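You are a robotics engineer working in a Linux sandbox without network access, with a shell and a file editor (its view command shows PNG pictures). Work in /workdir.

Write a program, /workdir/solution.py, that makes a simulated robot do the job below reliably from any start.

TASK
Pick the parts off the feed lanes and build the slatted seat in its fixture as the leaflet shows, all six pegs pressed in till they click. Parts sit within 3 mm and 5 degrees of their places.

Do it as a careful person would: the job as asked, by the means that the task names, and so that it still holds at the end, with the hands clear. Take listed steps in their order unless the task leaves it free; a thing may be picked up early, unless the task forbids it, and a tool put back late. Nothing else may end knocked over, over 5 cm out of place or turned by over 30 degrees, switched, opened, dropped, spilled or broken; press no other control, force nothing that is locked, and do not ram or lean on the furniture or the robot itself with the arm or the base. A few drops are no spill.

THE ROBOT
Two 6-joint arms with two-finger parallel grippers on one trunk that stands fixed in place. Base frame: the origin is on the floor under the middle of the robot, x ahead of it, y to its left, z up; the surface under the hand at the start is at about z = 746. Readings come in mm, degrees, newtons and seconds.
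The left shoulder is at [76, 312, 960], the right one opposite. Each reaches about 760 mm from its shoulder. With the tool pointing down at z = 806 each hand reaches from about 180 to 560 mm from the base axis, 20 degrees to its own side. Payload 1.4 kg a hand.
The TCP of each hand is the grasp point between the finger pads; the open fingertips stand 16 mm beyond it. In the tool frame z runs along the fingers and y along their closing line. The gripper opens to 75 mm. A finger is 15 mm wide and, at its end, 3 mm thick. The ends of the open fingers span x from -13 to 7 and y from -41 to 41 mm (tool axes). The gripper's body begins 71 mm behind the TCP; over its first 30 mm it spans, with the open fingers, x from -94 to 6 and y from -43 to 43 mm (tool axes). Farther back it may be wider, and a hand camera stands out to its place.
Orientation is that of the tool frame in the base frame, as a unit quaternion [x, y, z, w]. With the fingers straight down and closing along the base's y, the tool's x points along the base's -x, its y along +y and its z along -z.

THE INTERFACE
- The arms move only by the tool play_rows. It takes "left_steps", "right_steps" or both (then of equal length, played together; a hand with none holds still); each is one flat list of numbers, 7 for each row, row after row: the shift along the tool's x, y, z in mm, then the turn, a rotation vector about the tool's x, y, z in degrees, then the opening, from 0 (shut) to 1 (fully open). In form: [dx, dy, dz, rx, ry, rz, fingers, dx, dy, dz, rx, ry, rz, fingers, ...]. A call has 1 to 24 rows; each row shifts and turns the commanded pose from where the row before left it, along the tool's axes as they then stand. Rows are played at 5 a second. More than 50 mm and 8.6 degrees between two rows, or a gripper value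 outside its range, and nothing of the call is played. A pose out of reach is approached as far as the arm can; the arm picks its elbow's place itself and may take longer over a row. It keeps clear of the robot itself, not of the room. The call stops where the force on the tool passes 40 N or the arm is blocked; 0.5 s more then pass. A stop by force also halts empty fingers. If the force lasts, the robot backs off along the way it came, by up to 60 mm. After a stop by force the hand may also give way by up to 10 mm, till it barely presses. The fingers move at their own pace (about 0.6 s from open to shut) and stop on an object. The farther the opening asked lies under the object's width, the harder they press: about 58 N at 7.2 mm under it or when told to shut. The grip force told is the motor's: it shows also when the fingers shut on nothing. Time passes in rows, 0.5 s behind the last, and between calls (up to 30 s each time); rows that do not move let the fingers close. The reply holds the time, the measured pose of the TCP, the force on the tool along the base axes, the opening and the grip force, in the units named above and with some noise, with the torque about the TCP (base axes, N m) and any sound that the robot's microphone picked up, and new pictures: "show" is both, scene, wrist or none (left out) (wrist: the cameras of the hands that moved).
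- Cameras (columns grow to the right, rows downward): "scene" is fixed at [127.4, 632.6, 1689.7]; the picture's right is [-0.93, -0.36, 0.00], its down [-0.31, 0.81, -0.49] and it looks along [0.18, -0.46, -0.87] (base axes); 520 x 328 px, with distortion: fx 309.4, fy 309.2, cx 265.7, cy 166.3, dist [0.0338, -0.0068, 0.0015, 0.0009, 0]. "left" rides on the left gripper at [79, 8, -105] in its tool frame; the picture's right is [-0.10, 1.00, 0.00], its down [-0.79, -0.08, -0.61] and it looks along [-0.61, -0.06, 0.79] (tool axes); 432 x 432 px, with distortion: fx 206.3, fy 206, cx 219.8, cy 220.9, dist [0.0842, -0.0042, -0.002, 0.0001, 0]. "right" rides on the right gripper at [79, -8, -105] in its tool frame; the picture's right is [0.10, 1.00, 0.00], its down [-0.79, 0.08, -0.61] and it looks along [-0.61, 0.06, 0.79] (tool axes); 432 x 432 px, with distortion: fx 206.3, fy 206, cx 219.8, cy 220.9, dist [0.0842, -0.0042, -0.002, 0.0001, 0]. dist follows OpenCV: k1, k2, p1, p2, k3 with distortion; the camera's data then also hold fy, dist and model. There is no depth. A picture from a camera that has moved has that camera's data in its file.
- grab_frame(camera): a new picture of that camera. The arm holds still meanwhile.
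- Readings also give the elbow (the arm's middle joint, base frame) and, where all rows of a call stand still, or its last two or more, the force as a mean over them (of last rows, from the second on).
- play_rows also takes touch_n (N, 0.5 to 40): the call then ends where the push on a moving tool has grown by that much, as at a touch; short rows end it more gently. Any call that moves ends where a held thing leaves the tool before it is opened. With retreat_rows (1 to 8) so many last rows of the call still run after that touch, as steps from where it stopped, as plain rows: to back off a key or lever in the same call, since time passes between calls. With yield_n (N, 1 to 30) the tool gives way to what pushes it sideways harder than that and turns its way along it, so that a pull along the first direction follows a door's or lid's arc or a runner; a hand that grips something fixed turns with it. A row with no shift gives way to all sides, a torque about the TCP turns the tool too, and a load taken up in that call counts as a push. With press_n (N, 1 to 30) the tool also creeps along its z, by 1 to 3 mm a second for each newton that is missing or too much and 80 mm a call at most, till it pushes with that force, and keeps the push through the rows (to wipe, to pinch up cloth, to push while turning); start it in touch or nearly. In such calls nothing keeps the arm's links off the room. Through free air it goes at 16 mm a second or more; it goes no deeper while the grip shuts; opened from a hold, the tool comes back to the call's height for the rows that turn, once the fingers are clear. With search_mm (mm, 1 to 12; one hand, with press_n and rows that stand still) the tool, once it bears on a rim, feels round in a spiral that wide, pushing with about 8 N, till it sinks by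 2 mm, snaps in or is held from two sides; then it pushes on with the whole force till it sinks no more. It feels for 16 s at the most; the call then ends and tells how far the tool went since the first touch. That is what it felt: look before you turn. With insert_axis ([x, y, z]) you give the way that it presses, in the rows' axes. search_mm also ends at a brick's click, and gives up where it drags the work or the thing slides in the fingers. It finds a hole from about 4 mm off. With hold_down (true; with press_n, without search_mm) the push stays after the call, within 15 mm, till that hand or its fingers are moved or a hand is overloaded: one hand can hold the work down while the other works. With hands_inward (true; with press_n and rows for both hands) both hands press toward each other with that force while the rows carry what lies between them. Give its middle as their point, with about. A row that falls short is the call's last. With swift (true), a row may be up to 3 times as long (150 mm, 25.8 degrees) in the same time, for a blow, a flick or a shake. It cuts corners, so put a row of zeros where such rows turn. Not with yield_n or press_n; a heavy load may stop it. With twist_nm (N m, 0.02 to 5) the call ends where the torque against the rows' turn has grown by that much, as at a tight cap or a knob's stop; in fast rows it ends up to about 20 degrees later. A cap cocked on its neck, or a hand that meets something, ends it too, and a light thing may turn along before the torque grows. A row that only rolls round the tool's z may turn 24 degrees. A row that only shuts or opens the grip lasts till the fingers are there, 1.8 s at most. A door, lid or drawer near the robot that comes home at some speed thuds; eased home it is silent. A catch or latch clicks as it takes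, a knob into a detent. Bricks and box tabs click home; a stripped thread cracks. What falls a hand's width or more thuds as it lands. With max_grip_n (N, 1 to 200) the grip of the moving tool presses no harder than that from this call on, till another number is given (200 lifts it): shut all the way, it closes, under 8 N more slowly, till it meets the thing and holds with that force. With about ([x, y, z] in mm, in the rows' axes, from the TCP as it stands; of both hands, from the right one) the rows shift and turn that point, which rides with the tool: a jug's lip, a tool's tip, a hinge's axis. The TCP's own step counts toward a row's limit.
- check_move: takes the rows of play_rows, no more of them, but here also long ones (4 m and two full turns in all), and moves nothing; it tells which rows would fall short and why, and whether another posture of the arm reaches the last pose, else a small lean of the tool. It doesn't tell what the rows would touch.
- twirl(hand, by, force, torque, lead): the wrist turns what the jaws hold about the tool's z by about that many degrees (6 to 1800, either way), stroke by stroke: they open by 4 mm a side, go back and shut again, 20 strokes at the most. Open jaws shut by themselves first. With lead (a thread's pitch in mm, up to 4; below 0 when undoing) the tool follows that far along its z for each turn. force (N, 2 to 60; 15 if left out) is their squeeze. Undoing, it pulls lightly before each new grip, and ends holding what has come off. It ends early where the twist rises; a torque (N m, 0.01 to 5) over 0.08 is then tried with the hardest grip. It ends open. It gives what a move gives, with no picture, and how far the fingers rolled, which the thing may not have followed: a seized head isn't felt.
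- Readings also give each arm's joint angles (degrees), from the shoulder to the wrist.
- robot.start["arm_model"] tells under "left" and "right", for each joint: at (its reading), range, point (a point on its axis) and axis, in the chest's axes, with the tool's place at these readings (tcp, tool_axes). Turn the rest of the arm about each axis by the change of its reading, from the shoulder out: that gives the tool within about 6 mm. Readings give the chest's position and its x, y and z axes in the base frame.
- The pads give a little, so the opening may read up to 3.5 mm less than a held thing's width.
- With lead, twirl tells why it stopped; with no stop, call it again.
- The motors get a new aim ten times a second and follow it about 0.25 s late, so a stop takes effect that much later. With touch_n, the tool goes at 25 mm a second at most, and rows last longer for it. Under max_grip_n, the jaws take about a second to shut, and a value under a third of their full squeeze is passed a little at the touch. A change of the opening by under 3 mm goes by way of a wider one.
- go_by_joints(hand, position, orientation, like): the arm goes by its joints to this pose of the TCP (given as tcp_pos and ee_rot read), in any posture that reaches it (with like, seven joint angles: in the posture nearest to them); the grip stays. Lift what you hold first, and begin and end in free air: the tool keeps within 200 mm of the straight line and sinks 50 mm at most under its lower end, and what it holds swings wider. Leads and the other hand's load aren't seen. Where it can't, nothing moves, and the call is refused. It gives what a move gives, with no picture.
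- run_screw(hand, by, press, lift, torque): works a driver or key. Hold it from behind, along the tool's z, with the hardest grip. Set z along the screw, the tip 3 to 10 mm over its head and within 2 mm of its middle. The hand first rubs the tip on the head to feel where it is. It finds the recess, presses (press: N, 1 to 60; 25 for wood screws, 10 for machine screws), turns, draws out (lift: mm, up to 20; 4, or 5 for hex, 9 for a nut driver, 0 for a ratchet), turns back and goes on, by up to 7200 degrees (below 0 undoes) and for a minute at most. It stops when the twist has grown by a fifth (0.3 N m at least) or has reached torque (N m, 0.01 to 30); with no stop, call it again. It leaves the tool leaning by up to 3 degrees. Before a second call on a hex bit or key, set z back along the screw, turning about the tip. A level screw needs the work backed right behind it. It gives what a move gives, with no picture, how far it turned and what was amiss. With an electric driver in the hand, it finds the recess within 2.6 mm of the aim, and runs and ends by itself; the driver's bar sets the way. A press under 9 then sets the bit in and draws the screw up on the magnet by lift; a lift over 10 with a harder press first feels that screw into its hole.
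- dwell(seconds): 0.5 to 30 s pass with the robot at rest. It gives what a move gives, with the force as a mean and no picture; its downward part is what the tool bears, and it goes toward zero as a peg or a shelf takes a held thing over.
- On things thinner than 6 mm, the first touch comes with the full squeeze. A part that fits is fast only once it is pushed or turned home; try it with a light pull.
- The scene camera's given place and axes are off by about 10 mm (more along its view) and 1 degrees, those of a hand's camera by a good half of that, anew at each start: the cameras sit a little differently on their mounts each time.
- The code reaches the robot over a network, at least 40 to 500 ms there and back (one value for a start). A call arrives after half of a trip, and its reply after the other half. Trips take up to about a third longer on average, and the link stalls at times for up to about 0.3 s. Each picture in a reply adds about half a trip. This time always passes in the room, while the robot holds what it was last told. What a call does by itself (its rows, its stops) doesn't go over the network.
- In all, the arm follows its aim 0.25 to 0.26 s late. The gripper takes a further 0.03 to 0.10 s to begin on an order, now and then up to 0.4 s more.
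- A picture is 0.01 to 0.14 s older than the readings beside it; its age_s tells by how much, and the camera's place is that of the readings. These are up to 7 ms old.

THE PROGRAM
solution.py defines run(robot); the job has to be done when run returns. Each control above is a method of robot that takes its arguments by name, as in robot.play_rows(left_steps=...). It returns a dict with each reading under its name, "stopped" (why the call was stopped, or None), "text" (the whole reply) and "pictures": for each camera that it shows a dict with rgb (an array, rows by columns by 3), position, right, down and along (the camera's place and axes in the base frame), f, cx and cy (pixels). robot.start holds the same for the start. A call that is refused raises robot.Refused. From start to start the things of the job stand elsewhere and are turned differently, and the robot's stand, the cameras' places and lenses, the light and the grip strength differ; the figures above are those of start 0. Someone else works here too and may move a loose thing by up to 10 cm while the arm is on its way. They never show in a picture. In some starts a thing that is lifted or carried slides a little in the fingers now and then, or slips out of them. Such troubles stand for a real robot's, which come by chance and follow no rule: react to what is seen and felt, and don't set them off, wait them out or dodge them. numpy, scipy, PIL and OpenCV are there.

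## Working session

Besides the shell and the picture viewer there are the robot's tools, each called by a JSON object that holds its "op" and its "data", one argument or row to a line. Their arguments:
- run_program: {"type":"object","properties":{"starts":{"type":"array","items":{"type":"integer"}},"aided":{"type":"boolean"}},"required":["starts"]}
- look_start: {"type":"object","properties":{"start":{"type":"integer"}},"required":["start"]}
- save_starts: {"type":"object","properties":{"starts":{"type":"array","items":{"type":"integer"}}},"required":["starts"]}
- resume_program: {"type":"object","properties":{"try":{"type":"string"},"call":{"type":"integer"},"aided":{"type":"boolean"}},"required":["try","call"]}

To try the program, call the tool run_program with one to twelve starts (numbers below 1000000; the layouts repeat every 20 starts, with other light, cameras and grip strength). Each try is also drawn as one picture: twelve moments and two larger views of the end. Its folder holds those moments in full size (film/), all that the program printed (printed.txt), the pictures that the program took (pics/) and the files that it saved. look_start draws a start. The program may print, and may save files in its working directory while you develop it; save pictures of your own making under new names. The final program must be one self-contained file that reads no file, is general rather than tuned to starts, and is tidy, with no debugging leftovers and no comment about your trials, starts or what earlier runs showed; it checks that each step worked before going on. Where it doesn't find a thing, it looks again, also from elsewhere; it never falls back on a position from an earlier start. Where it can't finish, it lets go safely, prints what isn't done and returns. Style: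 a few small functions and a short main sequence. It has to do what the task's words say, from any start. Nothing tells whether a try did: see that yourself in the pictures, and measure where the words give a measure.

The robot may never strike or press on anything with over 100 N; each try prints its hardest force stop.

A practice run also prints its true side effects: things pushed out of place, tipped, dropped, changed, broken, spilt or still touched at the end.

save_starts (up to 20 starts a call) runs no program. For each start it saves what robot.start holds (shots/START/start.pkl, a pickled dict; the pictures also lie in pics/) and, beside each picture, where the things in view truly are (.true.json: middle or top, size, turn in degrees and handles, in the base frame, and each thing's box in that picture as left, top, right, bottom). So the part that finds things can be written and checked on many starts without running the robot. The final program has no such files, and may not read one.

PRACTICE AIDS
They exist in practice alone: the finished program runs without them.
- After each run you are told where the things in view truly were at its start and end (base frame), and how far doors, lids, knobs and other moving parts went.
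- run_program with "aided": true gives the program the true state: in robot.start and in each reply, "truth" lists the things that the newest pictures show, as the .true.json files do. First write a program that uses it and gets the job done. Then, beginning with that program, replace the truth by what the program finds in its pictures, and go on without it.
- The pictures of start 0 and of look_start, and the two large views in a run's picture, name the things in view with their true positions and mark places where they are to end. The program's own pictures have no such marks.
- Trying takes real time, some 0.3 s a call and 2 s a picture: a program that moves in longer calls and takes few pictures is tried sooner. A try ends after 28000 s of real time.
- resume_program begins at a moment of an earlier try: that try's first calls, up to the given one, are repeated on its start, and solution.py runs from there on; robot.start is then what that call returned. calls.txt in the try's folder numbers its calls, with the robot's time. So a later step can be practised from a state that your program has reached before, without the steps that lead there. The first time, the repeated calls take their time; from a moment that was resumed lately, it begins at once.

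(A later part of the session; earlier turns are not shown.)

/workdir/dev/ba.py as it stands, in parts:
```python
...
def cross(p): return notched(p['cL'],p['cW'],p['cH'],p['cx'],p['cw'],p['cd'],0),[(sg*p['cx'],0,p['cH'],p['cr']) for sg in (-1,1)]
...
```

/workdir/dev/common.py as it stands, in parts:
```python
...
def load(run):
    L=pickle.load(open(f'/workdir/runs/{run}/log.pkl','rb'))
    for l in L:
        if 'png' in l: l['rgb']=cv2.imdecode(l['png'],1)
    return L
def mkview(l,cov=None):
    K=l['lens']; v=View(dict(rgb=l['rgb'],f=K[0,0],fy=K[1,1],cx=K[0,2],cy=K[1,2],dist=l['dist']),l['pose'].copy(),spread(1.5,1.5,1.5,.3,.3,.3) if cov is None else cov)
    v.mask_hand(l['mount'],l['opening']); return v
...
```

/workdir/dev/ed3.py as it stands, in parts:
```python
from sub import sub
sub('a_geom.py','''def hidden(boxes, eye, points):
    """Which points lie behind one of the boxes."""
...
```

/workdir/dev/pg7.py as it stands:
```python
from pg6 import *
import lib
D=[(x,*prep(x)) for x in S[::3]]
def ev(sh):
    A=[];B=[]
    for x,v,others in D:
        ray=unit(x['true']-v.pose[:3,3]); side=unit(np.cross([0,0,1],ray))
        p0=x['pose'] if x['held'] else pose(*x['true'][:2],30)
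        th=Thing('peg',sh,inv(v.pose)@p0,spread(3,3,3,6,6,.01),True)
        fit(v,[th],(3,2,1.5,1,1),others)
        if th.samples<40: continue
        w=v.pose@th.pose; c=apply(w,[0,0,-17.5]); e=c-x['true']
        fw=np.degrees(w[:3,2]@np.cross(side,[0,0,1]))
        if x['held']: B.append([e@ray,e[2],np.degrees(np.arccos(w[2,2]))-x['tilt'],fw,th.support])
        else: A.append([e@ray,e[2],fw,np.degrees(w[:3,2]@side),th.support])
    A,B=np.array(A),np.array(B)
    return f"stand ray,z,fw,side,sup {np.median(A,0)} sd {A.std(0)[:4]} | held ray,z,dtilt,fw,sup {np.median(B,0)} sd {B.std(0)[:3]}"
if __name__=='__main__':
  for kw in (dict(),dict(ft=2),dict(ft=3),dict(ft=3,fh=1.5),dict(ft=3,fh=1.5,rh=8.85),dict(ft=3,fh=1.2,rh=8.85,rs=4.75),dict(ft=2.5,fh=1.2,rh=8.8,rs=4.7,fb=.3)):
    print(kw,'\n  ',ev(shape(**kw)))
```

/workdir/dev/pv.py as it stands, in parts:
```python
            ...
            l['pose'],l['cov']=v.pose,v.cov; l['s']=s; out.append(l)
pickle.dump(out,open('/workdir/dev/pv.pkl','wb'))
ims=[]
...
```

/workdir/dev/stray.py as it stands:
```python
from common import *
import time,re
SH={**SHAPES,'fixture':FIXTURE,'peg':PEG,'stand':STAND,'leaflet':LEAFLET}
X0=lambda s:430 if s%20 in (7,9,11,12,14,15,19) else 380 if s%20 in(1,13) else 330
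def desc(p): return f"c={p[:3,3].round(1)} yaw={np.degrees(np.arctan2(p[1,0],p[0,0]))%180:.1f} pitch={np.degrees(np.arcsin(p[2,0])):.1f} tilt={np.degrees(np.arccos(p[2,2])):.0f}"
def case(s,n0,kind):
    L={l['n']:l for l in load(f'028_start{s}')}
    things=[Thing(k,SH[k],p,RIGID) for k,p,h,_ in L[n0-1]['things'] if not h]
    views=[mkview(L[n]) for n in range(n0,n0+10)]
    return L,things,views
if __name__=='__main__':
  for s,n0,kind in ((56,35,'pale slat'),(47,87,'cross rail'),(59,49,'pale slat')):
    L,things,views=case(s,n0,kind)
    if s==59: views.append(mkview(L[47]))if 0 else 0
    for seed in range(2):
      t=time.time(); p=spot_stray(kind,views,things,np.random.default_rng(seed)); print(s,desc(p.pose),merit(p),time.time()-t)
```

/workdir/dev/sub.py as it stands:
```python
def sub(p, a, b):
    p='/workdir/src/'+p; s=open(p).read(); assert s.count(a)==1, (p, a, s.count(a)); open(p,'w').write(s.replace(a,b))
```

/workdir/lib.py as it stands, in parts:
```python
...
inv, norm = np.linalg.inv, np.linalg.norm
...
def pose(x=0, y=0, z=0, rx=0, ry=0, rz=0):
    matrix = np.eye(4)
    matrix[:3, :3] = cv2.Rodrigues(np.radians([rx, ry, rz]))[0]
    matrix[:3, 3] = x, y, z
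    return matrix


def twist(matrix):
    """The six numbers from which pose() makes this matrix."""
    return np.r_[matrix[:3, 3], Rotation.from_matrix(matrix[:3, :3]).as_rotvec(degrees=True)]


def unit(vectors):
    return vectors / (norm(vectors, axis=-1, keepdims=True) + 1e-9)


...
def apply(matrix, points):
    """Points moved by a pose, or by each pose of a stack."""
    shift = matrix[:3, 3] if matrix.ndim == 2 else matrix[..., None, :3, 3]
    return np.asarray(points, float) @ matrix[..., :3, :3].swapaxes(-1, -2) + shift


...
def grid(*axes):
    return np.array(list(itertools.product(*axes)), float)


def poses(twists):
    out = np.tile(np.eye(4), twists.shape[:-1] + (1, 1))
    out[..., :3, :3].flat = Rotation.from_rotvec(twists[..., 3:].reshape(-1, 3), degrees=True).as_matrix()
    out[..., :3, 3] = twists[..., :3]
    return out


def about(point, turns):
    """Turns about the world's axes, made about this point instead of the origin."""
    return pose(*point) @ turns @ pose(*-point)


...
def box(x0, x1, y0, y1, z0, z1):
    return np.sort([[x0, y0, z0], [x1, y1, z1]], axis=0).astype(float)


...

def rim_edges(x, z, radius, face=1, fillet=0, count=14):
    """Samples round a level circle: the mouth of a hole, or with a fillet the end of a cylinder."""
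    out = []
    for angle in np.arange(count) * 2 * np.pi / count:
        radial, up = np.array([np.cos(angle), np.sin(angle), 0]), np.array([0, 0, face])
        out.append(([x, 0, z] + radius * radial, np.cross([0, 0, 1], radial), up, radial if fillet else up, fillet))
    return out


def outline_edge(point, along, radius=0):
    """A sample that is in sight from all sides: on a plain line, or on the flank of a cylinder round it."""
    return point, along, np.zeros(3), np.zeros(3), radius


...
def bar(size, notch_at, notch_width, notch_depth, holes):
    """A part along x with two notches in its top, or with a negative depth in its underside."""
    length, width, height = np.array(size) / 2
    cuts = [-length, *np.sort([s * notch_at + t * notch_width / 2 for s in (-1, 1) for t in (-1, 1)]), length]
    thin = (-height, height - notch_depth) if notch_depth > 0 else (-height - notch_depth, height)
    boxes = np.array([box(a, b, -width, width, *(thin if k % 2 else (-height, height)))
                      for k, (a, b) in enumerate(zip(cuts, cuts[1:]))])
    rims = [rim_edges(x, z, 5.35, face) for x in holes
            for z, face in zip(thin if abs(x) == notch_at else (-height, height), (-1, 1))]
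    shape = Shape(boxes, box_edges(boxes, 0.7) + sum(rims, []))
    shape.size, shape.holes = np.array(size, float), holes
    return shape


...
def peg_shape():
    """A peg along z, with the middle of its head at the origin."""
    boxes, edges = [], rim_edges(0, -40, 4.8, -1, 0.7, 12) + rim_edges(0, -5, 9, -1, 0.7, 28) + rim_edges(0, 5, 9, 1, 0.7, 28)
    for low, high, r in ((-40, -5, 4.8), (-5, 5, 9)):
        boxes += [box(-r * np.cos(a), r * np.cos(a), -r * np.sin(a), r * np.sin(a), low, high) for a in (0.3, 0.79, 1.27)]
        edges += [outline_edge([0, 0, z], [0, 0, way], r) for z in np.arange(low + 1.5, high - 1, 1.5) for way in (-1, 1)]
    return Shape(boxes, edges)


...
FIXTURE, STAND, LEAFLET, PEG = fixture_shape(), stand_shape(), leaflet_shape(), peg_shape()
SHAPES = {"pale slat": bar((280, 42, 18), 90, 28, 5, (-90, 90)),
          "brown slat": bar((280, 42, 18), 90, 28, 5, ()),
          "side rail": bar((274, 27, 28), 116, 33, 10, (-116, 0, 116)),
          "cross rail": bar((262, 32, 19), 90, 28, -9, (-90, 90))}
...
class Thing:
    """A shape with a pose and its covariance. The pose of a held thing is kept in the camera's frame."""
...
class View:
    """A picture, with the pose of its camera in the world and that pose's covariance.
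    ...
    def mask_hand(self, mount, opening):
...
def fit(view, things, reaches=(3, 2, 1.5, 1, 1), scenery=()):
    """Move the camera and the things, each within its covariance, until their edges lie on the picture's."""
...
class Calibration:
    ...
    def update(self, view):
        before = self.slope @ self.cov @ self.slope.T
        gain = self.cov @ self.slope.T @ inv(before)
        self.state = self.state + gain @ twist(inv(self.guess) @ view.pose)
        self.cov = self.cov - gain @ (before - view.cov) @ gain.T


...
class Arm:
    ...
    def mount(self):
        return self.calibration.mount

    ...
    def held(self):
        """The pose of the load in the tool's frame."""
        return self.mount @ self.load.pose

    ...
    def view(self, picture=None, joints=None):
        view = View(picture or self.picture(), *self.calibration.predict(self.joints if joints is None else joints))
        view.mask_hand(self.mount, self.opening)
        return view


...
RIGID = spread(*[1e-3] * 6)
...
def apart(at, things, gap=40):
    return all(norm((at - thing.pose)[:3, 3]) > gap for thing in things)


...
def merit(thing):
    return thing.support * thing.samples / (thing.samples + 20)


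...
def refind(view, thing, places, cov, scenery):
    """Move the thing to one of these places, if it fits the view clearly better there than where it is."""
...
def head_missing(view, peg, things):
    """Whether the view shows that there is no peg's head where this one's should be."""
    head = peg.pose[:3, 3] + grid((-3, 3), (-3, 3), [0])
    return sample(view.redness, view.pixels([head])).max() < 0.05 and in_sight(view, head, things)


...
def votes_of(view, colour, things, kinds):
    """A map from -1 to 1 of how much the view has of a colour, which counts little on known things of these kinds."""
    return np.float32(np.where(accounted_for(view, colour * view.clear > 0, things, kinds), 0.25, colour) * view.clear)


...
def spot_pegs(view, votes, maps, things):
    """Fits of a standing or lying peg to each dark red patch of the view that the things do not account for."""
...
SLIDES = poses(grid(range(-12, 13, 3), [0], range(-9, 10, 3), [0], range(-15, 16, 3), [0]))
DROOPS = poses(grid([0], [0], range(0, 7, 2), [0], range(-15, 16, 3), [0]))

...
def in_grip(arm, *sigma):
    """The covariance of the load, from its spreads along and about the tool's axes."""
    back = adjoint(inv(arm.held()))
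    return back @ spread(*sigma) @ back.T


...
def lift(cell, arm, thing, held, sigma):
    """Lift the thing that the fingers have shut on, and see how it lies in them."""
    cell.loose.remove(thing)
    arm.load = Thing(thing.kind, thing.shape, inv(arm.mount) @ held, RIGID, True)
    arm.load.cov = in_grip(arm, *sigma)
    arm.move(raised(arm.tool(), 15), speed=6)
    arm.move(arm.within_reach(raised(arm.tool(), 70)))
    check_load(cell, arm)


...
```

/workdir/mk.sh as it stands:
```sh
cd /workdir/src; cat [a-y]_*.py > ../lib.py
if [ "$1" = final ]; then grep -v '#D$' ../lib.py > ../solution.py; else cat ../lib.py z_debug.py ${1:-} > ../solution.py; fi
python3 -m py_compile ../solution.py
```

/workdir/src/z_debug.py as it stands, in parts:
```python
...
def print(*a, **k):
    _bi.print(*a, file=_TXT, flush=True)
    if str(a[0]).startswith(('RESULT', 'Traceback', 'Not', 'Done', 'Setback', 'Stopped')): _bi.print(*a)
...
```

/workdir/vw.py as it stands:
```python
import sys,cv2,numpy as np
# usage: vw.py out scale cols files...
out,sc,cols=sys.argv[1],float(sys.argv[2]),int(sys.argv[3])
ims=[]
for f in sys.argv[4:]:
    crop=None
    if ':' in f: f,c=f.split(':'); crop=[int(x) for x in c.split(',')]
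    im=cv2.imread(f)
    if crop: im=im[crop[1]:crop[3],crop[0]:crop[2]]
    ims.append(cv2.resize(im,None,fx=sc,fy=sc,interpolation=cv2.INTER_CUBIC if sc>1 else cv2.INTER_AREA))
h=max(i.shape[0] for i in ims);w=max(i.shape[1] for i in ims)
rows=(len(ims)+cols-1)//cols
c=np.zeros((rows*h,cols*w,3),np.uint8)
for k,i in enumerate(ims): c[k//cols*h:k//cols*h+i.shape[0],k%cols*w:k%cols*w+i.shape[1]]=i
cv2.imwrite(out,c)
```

```bash
cd /workdir/runs; sed -n 425,452p 031_start207/trace.txt | cut -c1-220; grep -h "^placed" 03[01]_start*/trace.txt | awk '{for(i=1;i<=NF;i++) if($i=="true") print $(i-1), $2, $NF}' | sort -n | head -14; grep -h "^doubt" 031_start*/trace.txt | cut -c1-220; for s in 207 216 217; do python3 - <<E
import pickle
L=pickle.load(open('/workdir/runs/031_start$s/log.pkl','rb'))
print([ (t['centre'],t['tilt']) for t in L[-1]['truth'] if t['name']=='brown peg'])
E
done; ls 031_start207 | grep -v "look\|state"
```

```text
  refind cross rail [ 0.05  0.05  0.56  0.6  -0.35  0.01] 0.75 0.74 
  look84 left t=736.9 rt=1295 cpu=66 c=494 innov [-0.9 -0.4 -0.3 -0.  -0.   0. ] fi0.86/29 st1.00/92 pa0.57/98 pa0.61/17 pa0.50/16 br0.94/53 br0.78/58 si0.47/49 si0.72/72 cr0.66/66 le0.96/96 pe0.96/90 pe0.96/86 cr*0.94/7
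    settled 2 [ 0.79 -0.77 -0.44 -0.24 -0.05 -0.02]
hover [ 0.88  0.73 22.87 -0.22  0.06 -0.09]
down [ 1.59  2.94  9.82  0.66 -0.18 -0.1 ] [ 5.  -0.2  0.4]
  bear 1 -8.0 [ 1.48  1.86  8.91  2.2  -0.44 -0.06] [ 3.3 -1.7  4.5]
  bear 1 -15.0 [ 1.49  1.18  8.35  3.4  -0.69  0.  ] [ 2.9 -0.1  3.6]
  bear 1 -22.0 [ 1.78 -0.1   7.96  4.48 -0.62 -0.12] [ 3.8 -0.5  3.4]
  bear 1 8.25 [-0.95  2.94  4.04 -0.84  0.15  0.2 ] [-0.6  1.   0.9]
  bear 0 8.5 [ 2.83  5.56  8.84  1.37 -0.27  0.04] [1.4 3.4 5.4]
  bear 0 -8.75 [-1.15  6.02  9.09  2.74 -0.66  0.04] [ 4.2 -2.2  4.4]
  bear 0 -15.75 [-2.07  5.46  8.81  2.93 -0.87 -0.59] [ 1.  -3.3  3.3]
  bear 0 -22.75 [-3.67  5.27  9.63  3.12 -1.82 -0.76] [ 2.3 -3.7  4. ]
  bear 1 -9.0 [ 1.41  3.45  8.12  2.74 -0.78  0.53] [-5.2  3.5  1.2]
  bear 1 -16.0 [ 1.09  2.48  8.63  3.84 -1.01  0.24] [ 4.5 -1.4  2.7]
  bear 1 -23.0 [ 1.39 -2.14  7.85  4.3  -1.05  0.41] [ 5.9 -0.4  2.2]
  bear 1 9.25 [-3.31 -0.18 -5.02 -2.32  0.8   0.35] [0.1 0.2 1. ]
relaxed [ 2.37 13.14  9.35  1.09 -0.5   0.22] [ 0.7 -1.2  2.3]
  moved [ 1.01 -1.74  0.6   0.35  0.15 -0.16]
  moved [ 1.35 -2.83  0.17  0.66  0.29 -0.28]
  moved [-0.72  1.02 -1.91 -0.13 -0.05  0.08]
  look85 left t=767.5 rt=2053 cpu=67 c=518 innov [-0.2  0.6  1.3 -0.1 -0.1  0.1] fi0.86/36 st1.00/99 pa0.67/106 pa0.82/20 pa0.89/36 br0.54/87 br0.54/93 si0.60/77 si0.82/115 cr0.69/84 cr0.24/140 le0.96/96 pe0.96/90 pe0.96
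seen [ 2.57 13.41 11.52  0.85 -1.03 -0.25] 0.20813567362428845
  refind cross rail [-0.49 -2.1   4.77 -5.14  0.16  0.11] 0.6 0.65 
placed cross rail [0. 0. 0. 0. 0. 0.] 0.20813567362428845 true [118.   0.  36.] yaw -90.0 tilt 18
== checkpoint 518 peg rt=2054
plan [ 1.5   1.51  1.93 11.1   5.34  2.34] right [ 244.8  -241.78   29.42    0.61   -2.15    0.  ] [-116.  -90.] 10 [35.  0.  0.  9.  0.]
    settled 1 [ 1.33  0.77  1.91 -0.23  0.26 -0.24]
0.20813567362428845 cross 18
0.3419308921877754 brown 0
0.374852187623177 cross 18
0.46481298216367456 cross 0
0.5125642207531166 pale 0
0.5142801649570218 brown 0
0.5705052182163188 cross 0
0.581078963041911 brown 0
0.5984498701830228 cross 0
0.5992788618416763 cross 0
0.6065568248700548 side 0
0.6077982871429333 cross 0
0.619054318492844 cross 0
0.6226532932208766 cross 0
doubt (230, array([ 6.99, -2.11,  5.49, -1.77, -2.27, -0.9 ]), np.float64(0.82)) (247, array([ 7.18, -2.08,  5.57, -1.67, -2.17, -0.93]), np.float64(0.84))
doubt (0, array([ 0.41,  5.55,  0.64, -3.65,  0.14,  0.24]), np.float64(0.38)) (0, array([ -2.04,   6.12,   3.2 , -21.49,   0.15,   0.34]), np.float64(0.38))
doubt (241, array([ -0.33,  -2.98,   4.05, -13.86,  -0.03,   0.42]), np.float64(0.91)) (240, array([ -0.33,  -3.01,   4.05, -14.1 ,  -0.03,   0.42]), np.float64(0.91))
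doubt (234, array([-0.02, -1.39,  4.39, -3.62, -1.53, -0.65]), np.float64(0.88)) (232, array([-0.05, -1.41,  4.35, -3.69, -1.52, -0.66]), np.float64(0.88))
doubt (203, array([-0.41,  0.77, -1.54,  0.25, -0.2 , -0.03]), np.float64(0.85)) (199, array([-0.42,  0.78, -1.61,  0.22, -0.24, -0.04]), np.float64(0.85))
doubt (169, array([ 0.71,  0.31, -0.02,  1.23,  0.24,  0.03]), np.float64(0.79)) (170, array([0.66, 0.19, 0.16, 1.14, 0.29, 0.07]), np.float64(0.79))
doubt (251, array([ 2.42, -1.35,  4.32, -2.1 , -1.73, -0.56]), np.float64(0.88)) (252, array([ 2.42, -1.35,  4.32, -2.11, -1.73, -0.56]), np.float64(0.88))
[([674.0, 339.0, 762.0], 0), ([698.0, -7.0, 762.0], 0), ([696.0, 185.0, 762.0], 0), ([314.0, -40.0, 780.0], 1), ([644.0, 294.0, 762.0], 0), ([606.0, -38.0, 791.0], 4)]
[([584.0, 25.0, 762.0], 0), ([527.0, -9.0, 766.0], 6), ([603.0, 64.0, 762.0], 0), ([214.0, 139.0, 780.0], 1), ([507.0, 171.0, 792.0], 1), ([214.0, -41.0, 780.0], 1)]
[([446.0, 140.0, 780.0], 1), ([214.0, 140.0, 780.0], 1), ([330.0, 140.0, 780.0], 0), ([508.0, -42.0, 793.0], 3), ([214.0, -40.0, 780.0], 0), ([573.0, -37.0, 766.0], 5)]
calls.txt
film
film.png
log.pkl
pics
printed.txt
solution.py
trace.txt
```

```bash
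cd /workdir; python3 vw.py /tmp/v.png 2 2 shots/8/pics/000_scene.png shots/13/pics/000_scene.png shots/7/pics/000_scene.png shots/11/pics/000_scene.png; grep -h -A3 "^press " runs/031_start*/trace.txt | grep "peg at" | awk '{print $NF}' | sort -n | head -20 | tr '\n' ' '; echo; grep -h "peg seen" runs/031_start*/trace.txt | awk '{print $NF}' | sort -n | head -10 | tr '\n' ' '
```

```text
0.09917035398230088 0.1013466748403172 0.11757348342714195 0.11908892717210678 0.12326811210999472 0.16377622654195256 0.17149656266525642 0.19132734003172921 0.19555854377187604 0.25684079601990045 0.4712058887205023 0.5220855678300147 0.5250377255621058 0.531380885522751 0.5420941954709245 0.5448793063041951 0.5490361615308851 0.5538062092586454 0.5552617662612375 0.5596003537538543 
0.5262748756218905 0.5432991931130692 0.5491668243986904 0.5491668243986905 0.5491668243986905 0.5609020869699328 0.5609020869699328 0.5667697182555539 0.5828406388039415 0.5870627035150706 
```

View /tmp/v.png

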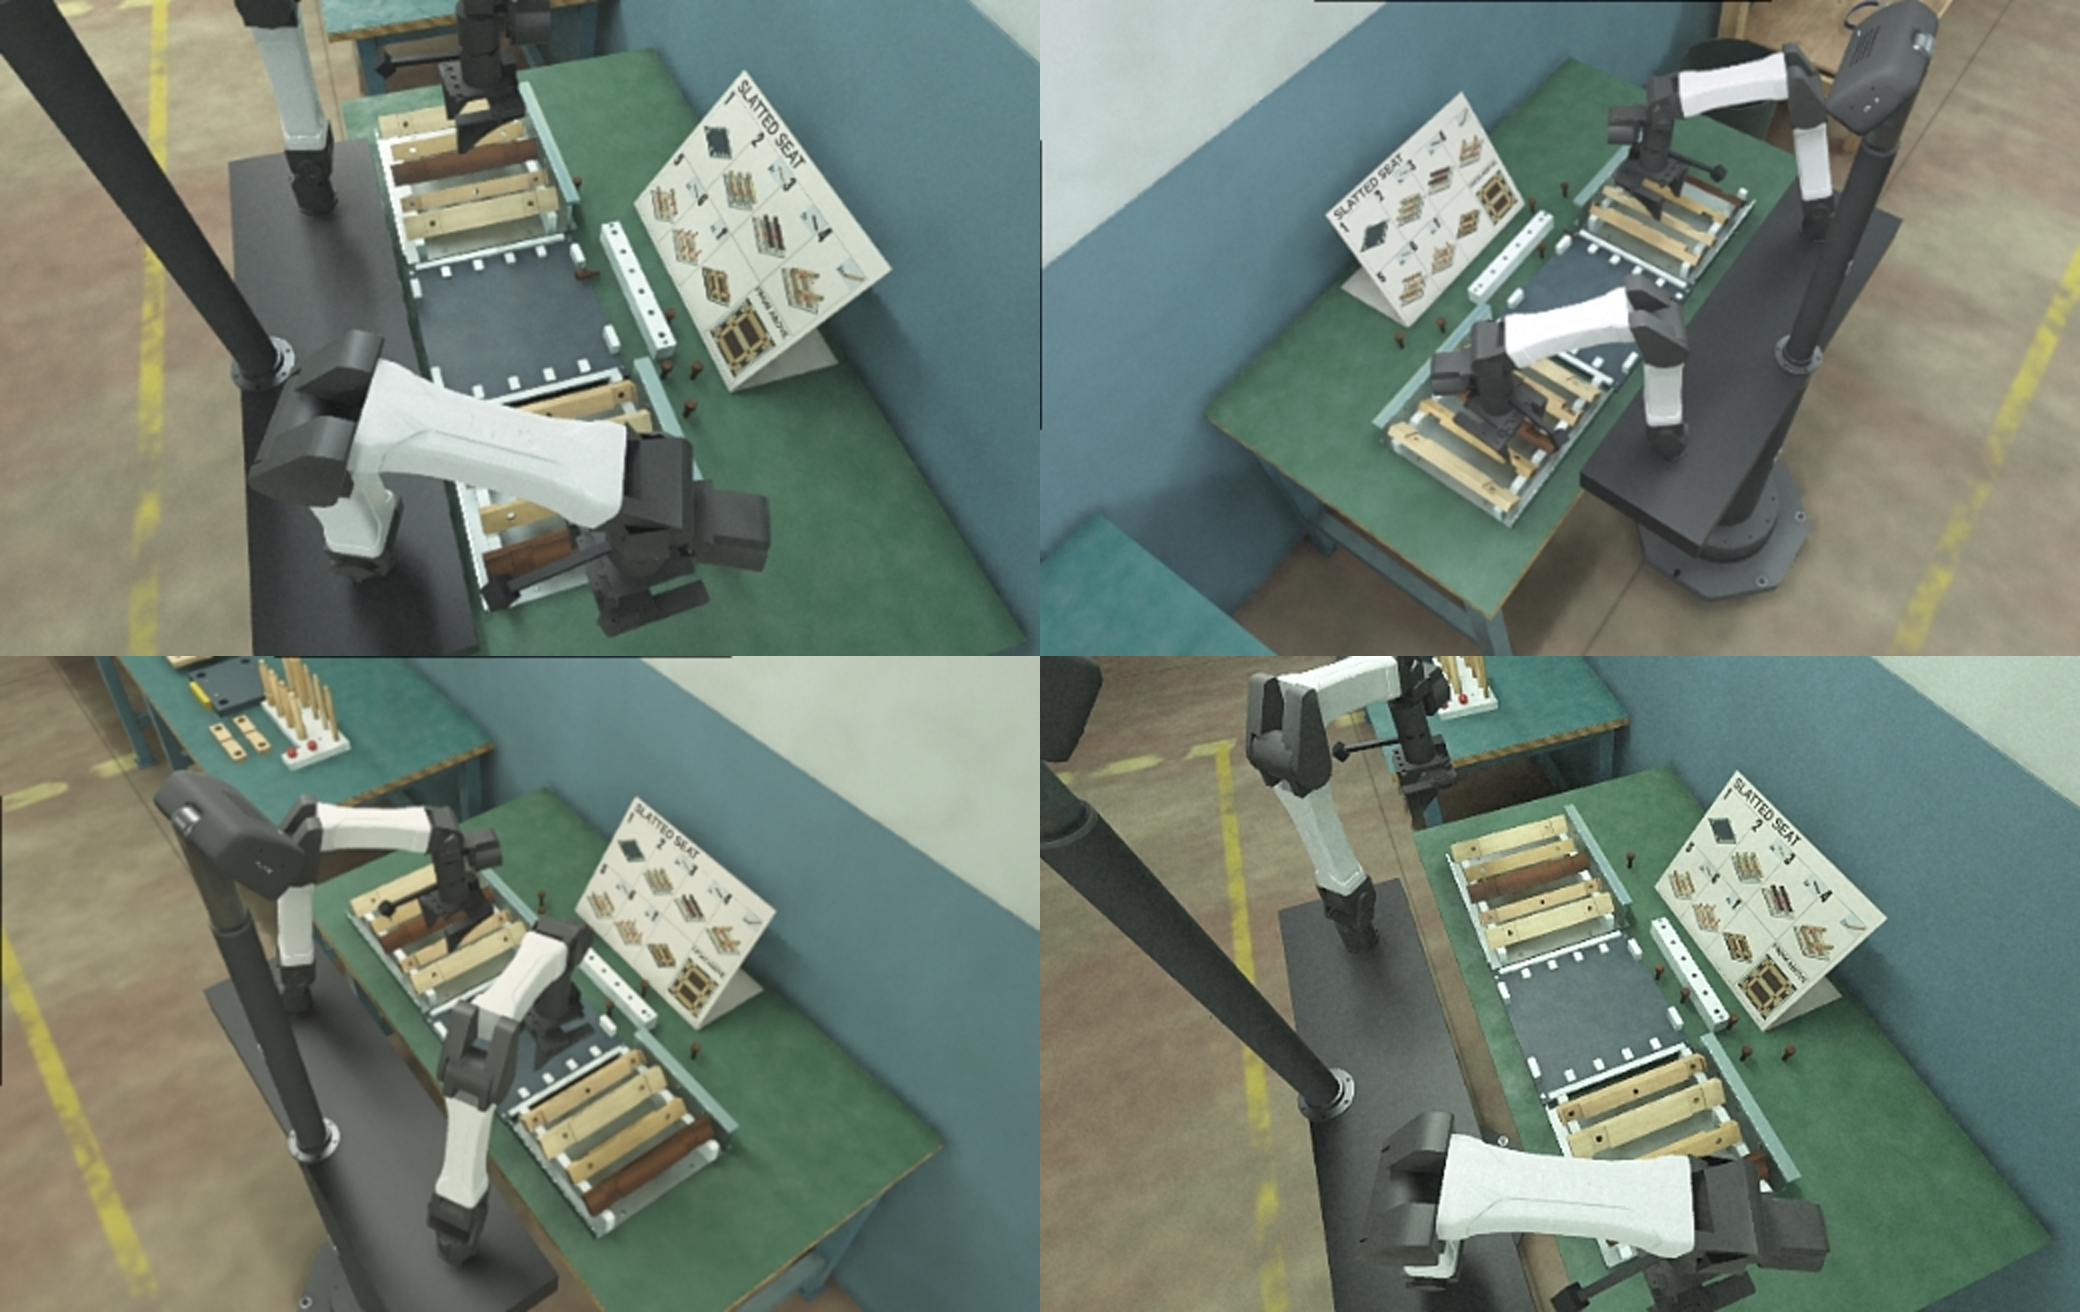

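```bash
cd /workdir; cp -r src src_bak7; cat > /tmp/e1.py <<'E'
import sys; sys.path.insert(0,'/workdir/dev')
from sub import sub
sub('a_geom.py','''def rim_edges(x, z, radius, face=1, fillet=0, count=14):
    """Samples round a level circle: the mouth of a hole, or with a fillet the end of a cylinder."""
    out = []
    for angle in np.arange(count) * 2 * np.pi / count:
        radial, up = np.array([np.cos(angle), np.sin(angle), 0]), np.array([0, 0, face])
        out.append(([x, 0, z] + radius * radial, np.cross([0, 0, 1], radial), up, radial if fillet else up, fillet))
    return out
''','''def rim_edges(x, point, one, two, count):
    """Samples on the circle that a point between two faces with these normals makes round the upright at that x."""
    turns = (apply(pose(rz=360 * k / count), [point, (0, 1, 0), one, two]) for k in range(count))
    return [(at + [x, 0, 0], *directions, 0) for at, *directions in turns]
''')
sub('a_geom.py','rims = [rim_edges(x, z, 5.35, face) for x in holes','rims = [rim_edges(x, (5.35, 0, z), (0, 0, face), (0, 0, face), 14) for x in holes')
sub('a_geom.py','''    """A peg along z, with the middle of its head at the origin."""
    boxes, edges = [], rim_edges(0, -40, 4.8, -1, 0.7, 12) + rim_edges(0, -5, 9, -1, 0.7, 28) + rim_edges(0, 5, 9, 1, 0.7, 28)
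    for low, high, r in ((-40, -5, 4.8), (-5, 5, 9)):
        boxes += [box(-r * np.cos(a), r * np.cos(a), -r * np.sin(a), r * np.sin(a), low, high) for a in (0.3, 0.79, 1.27)]
        edges += [outline_edge([0, 0, z], [0, 0, way], r) for z in np.arange(low + 1.5, high - 1, 1.5) for way in (-1, 1)]
''','''    """A peg along z, with the middle of its head at the origin. Its tip and the top of its head are chamfered."""
    profile = np.array([(r, 0, z) for r, z in ((0, -40), (3.1, -40), (4.8, -38.3), (4.8, -5), (9, -5), (9, 3.5), (7.5, 5), (0, 5))])
    faces = np.cross([0, 1, 0], unit(np.diff(profile, axis=0)))
    boxes, edges = [], sum((rim_edges(0, profile[k], *faces[k - 1:k + 1], 12 if k < 3 else 28) for k in (1, 2, 4, 5, 6)), [])
    for low, high, r in ((-38.3, -5, 4.8), (-5, 3.5, 9)):
        boxes += [box(-r * np.cos(a), r * np.cos(a), -r * np.sin(a), r * np.sin(a), low, high) for a in (0.3, 0.79, 1.27)]
        edges += [outline_edge([0, 0, z], [0, 0, way], r) for z in np.arange(low + 1.2, high - 0.8, 1.5) for way in (-1, 1)]
''')
sub('e_hold.py','DROOPS = poses(grid([0], [0], range(0, 7, 2), [0], range(-15, 16, 3), [0]))',
 'DROOPS = about(np.array([0, 0, 10]), poses(grid([0], [0], (0, 2, 4, 6), range(-24, 25, 4), range(-15, 16, 3), [0])))')
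sub('e_hold.py','arm.load.cov = in_grip(arm, *sigma)','arm.load.cov = thing.cov + in_grip(arm, *sigma)')
E
python3 /tmp/e1.py; cp lib.py /tmp/lib_old.py; sh mk.sh; cd dev; cat > pg10.py <<'E'
from pg7 import *
print(PEG.one[[0,12,24,52,80]],PEG.two[[0,12,24,52,80]])
print(ev(PEG))
sys.path.insert(0,'/tmp'); import lib_old
for k in SHAPES: print(k,abs(SHAPES[k].points-lib_old.SHAPES[k].points).max(),abs(SHAPES[k].along-lib_old.SHAPES[k].along).max(),abs(SHAPES[k].two-lib_old.SHAPES[k].two).max())
E
python3 pg10.py; ls; grep -l add_pegs *.py
```

```text
[[ 0.    0.   -1.  ]
 [ 0.71  0.   -0.71]
 [ 0.    0.   -1.  ]
 [ 1.    0.    0.  ]
 [ 0.71  0.    0.71]] [[ 0.71  0.   -0.71]
 [ 1.    0.    0.  ]
 [ 1.    0.    0.  ]
 [ 0.71  0.    0.71]
 [ 0.    0.    1.  ]]
stand ray,z,fw,side,sup [ 0.1  -0.16 -0.72 -0.01  0.84] sd [0.9  0.66 2.33 1.2 ] | held ray,z,dtilt,fw,sup [-0.32 -0.26 -0.49  1.22  0.88] sd [1.07 0.73 1.47]
pale slat 4.440892098500626e-15 8.881784197001252e-16 1.1102230246251565e-16
brown slat 0.0 0.0 0.0
side rail 4.884981308350689e-15 8.881784197001252e-16 1.1102230246251565e-16
cross rail 4.440892098500626e-15 8.881784197001252e-16 1.1102230246251565e-16
att.py
ba.py
ba1.py
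ba2.py
base.py
body.py
body2.py
body3.py
common.py
e1.py
e2.py
ed1.py
ed2.py
ed3.py
ed4.py
ed5.py
ed6.py
faces.py
faces2.py
feas.py
ff.py
fing.py
fric.py
furn.py
go.py
handpic.py
handpic2.py
jm.py
k1.py
kin.py
lp.py
m1.py
mounts.pkl
o1.txt
o2.txt
ob.py
p5.py
pegcol.py
pegfind.py
pegs_truth.py
pf2.py
pf3.py
pf4.py
pf5.py
pf6.py
pf7.py
pf8.py
pg.py
pg10.py
pg2.py
pg3.py
pg4.py
pg5.py
pg6.py
pg7.py
pg8.py
pg9.py
plan2.py
plan3.py
plan_test.py
poses.pkl
pp.py
pv.pkl
pv.py
rep.pkl
rep.py
rv.py
s2.py
s3.py
seat.py
stray.py
stray2.py
stray_lib.py
sub.py
t.py
t2.py
t3.py
t4.py
t5.py
t6.py
vr.py
wood.py
ed3.py
pf4.py
pf5.py
pf7.py
```

```bash
cd /workdir/dev; cat > pf9.py <<'E'
import sys,glob,pickle,re,importlib,numpy as np,cv2
sys.path[:0]=['/workdir','/tmp']
M=importlib.import_module(sys.argv[1]); globals().update({k:getattr(M,k) for k in dir(M) if not k.startswith('__')})
np.set_printoptions(suppress=True,precision=2,linewidth=200)
SH={**SHAPES,'fixture':FIXTURE,'peg':PEG,'stand':STAND,'leaflet':LEAFLET}
X0=lambda s:430 if s%20 in (7,9,11,12,14,15,19) else 380 if s%20 in(1,13) else 330
for d in sorted(glob.glob(f'/workdir/runs/{sys.argv[2]}_start*')):
    s=int(d.split('start')[1]); o=np.array([X0(s),50,750]); L=pickle.load(open(d+'/log.pkl','rb'))
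    views=[]
    for l in L[8:22]:
        K=l['lens']; v=View(dict(rgb=cv2.imdecode(l['png'],1),f=K[0,0],fy=K[1,1],cx=K[0,2],cy=K[1,2],dist=l['dist']),l['pose'].copy(),l['cov']); v.mask_hand(l['mount'],l['opening']); views.append(v)
    things=[Thing(k,SH[k],p,RIGID) for k,p,h,_ in L[22]['things'] if k!='peg' and not h]
    T={tuple(t['centre']) for l in L[8:22] for t in l['truth'] if t['name']=='brown peg'}; T=np.array(list(T))-o
    maps=[(view, votes_of(view, np.clip(view.redness / 0.06 - 1, -1, 1), things, ("brown slat", "peg"))) for view in views]
    got=[];out=[]
    for score,peg in sorted((f for pair in maps for f in spot_pegs(*pair,maps,things)),key=lambda f:-f[0]):
        if score>.33 and apart(peg.pose,got,14) and not any(head_missing(v,peg,things+got) for v in views):
            got.append(peg); e=norm(T-apply(peg.pose,[0,0,-17.5]),axis=1).min(); out.append(f"{score:.2f}{'L' if peg.pose[2,2]<.9 else ''}/{e:.0f}")
    print(s,*out,flush=True)
E
(python3 pf9.py lib_old 031 > /tmp/o1.txt &  python3 pf9.py lib 031 > /tmp/o2.txt; wait); cat /tmp/o1.txt; echo; cat /tmp/o2.txt
```

```text
204 0.81/2 0.81/1 0.80/2 0.80/1 0.79/1 0.39/2 0.36L/166
207 0.79/1 0.78/1 0.76/2 0.76/2 0.73/1 0.62/1 0.34L/149
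208 0.79/1 0.66/0 0.65L/5 0.64/2 0.62/2 0.53/2 0.40L/113 0.36L/85
209 0.81/0 0.79/1 0.75/1 0.73/1 0.68/0 0.62/1
211 0.81/1 0.77/2 0.76/1 0.74/1 0.72/4 0.70/1 0.34L/151
212 0.80/0 0.79/1 0.79/1 0.78/3 0.77/0 0.71/2
213 0.81/1 0.80/2 0.80/1 0.76/1 0.74/1 0.59L/1 0.36L/132
214 0.81/1 0.79/0 0.78/1 0.76/1 0.70/3 0.69/1 0.37L/135
215 0.78/1 0.78/1 0.72/1 0.72/2 0.70/1 0.64/2 0.33L/92
216 0.79/3 0.73/4 0.71/2 0.69/2 0.66/1 0.62/0 0.40/147 0.37L/128
217 0.79/1 0.79/1 0.73/1 0.72/1 0.66/1 0.64/6 0.45L/128 0.40L/119
219 0.78/0 0.75/3 0.75/4 0.72/0 0.71/2 0.62/2 0.38L/123

204 0.83/2 0.82/1 0.81/3 0.80/1 0.80/1 0.55/1 0.36L/166
207 0.80/0 0.78/2 0.78/1 0.78/1 0.77/1 0.65/1
208 0.79/1 0.70/1 0.67/1 0.66L/5 0.63/1 0.62/2 0.39L/113 0.36L/85
209 0.81/1 0.81/1 0.77/1 0.76/0 0.75/1 0.73/0
211 0.82/1 0.82/1 0.77/1 0.76/1 0.75/1 0.72/5 0.34L/151
212 0.81/1 0.81/1 0.81/1 0.81/0 0.77/0 0.74/3
213 0.82/1 0.81/1 0.81/2 0.79/1 0.76/1 0.61L/0 0.37L/132 0.36L/334
214 0.82/2 0.81/2 0.81/1 0.79/1 0.77/2 0.75/2 0.41L/135
215 0.78/2 0.78/1 0.78/1 0.72/1 0.69/1 0.68/1 0.35L/92
216 0.79/1 0.76/2 0.75/3 0.71/1 0.69/4 0.66/1 0.42/147 0.38L/127
217 0.79/1 0.79/1 0.76/1 0.75/1 0.68/2 0.64/4 0.44L/128 0.39L/120
219 0.79/0 0.78/1 0.74/0 0.72/1 0.72/4 0.67/1 0.37L/123 0.34L/117
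```

```bash
cd /workdir/dev; cat > pg11.py <<'E'
from stray import *
import lib
lib.print=lambda *a:None
def test(s,ns):
    o=np.array([X0(s),50,750]); L={l['n']:l for l in load(f'031_start{s}')}; held=None
    for n in ns:
        l=L[n]; v=mkview(l); h=[t for t in l['things'] if t[2]]
        if not h: continue
        things=[Thing(k,SH[k],p,RIGID) for k,p,hh,_ in l['things'] if not hh]
        class A: mount=l['mount']
        arm=A(); 
        if held is None: held=Thing('peg',PEG,h[0][1],RIGID,True); new=True
        arm.held=lambda:arm.mount@held.pose
        if new: held.cov=in_grip(arm,1,.5,1,3,2,1); new=False
        held.cov=held.cov+in_grip(arm,0.4,0.1,0.4,0.7,0.5,0.2)
        tool=v.pose@inv(arm.mount); b=held.pose; t0=time.time()
        refind(v,held,tool@DROOPS@arm.held(),in_grip(arm,.7,.5,.7,3,2,1),things); j=b is not held.pose
        v.cov=RIGID; fit(v,[held],scenery=things)
        w=v.pose@held.pose; c=apply(w,[0,0,-17.5]); t=min((t for t in l['truth'] if t['name']=='brown peg'),key=lambda t:norm(t['centre']-o-c))
        print(s,n,'jump'*j,'err',c-(t['centre']-o),'tilt %.0f true %.0f merit %.2f'%(np.degrees(np.arccos(w[2,2])),t['tilt'],merit(held)),'held',twist(arm.held())[:3],round(time.time()-t0,1))
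test(211,range(124,133)); test(208,(25,26)); test(213,(25,26,27)); test(208,(166,167)); test(212,range(135,139)); test(204,range(96,100))
E
python3 pg11.py
```

```text
211 124 jump err [ 1.87 -0.37 -1.58] tilt 13 true 12 merit 0.65 held [-0.92 -0.27  7.63] 0.2
211 125  err [ 0.23  1.94 -1.54] tilt 16 true 15 merit 0.69 held [-0.61 -0.06  7.43] 0.2
211 126  err [ 0.44  0.92 -1.61] tilt 14 true 14 merit 0.67 held [-0.49  0.02  7.24] 0.2
211 127  err [ 0.13  1.71 -0.87] tilt 17 true 17 merit 0.66 held [-0.44  0.29  7.09] 0.2
211 128  err [ 0.43  1.01 -0.84] tilt 17 true 18 merit 0.66 held [-0.2   0.36  6.79] 0.2
211 129  err [ 0.72  0.63 -0.18] tilt 19 true 20 merit 0.66 held [-0.11  0.34  6.5 ] 0.3
211 130 jump err [-0.13  0.5  -0.85] tilt 25 true 24 merit 0.70 held [-0.39  0.09  6.06] 0.2
211 131  err [ 0.6  -0.65  0.45] tilt 28 true 28 merit 0.68 held [-0.37  0.13  5.98] 0.2
211 132  err [0.67 0.   0.11] tilt 32 true 31 merit 0.69 held [-0.34  0.16  5.98] 0.2
208 25  err [ 4.24 -2.39 -1.19] tilt 71 true 74 merit 0.46 held [0.52 0.33 9.39] 0.2
208 26  err [-0.94  2.14 -3.68] tilt 2 true 16 merit 0.44 held [0.58 0.32 9.18] 0.2
213 25 jump err [ 0.62  0.38 -2.15] tilt 66 true 65 merit 0.72 held [-0.62  0.94 12.48] 0.2
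213 26 jump err [ 0.43  0.39 -0.3 ] tilt 24 true 23 merit 0.74 held [-0.48  0.41 12.31] 0.2
208 166  err [ 1.43 -3.06 -1.96] tilt 81 true 84 merit 0.53 held [ 2.02 -0.33 18.54] 0.1
208 167  err [ 0.41 -3.43 -2.7 ] tilt 84 true 89 merit 0.42 held [ 2.06 -0.49 18.52] 0.2
212 135  err [ 0.62 -0.13 -0.73] tilt 3 true 1 merit 0.72 held [ 0.39  0.18 10.72] 0.2
212 136  err [ 0.55  0.1  -0.39] tilt 1 true 5 merit 0.69 held [ 0.53  0.26 10.58] 0.2
212 137  err [ 0.79 -0.29 -1.02] tilt 2 true 6 merit 0.69 held [ 0.69  0.34 10.44] 0.2
212 138 jump err [-0.82  0.65 -0.65] tilt 6 true 5 merit 0.68 held [0.05 0.15 9.86] 0.2
204 96  err [ 0.61  0.33 -1.02] tilt 3 true 1 merit 0.62 held [-0.73 -0.3   7.68] 0.2
204 97  err [ 0.54 -0.46 -1.24] tilt 2 true 3 merit 0.67 held [-0.36 -0.26  7.47] 0.2
204 98  err [ 0.84 -0.11 -0.49] tilt 1 true 3 merit 0.62 held [-0.26 -0.23  7.35] 0.2
204 99  err [ 0.04 -0.15 -0.66] tilt 1 true 2 merit 0.33 held [-0.29 -0.19  7.24] 0.1
```

```bash
cd /workdir; python3 vw.py /tmp/v.png 1.5 3 runs/031_start208/look02{3,4,5,6}.jpg:230,330,650,750 runs/031_start213/look02{5,6}.jpg:230,330,650,750
```

```text
(no output)
```

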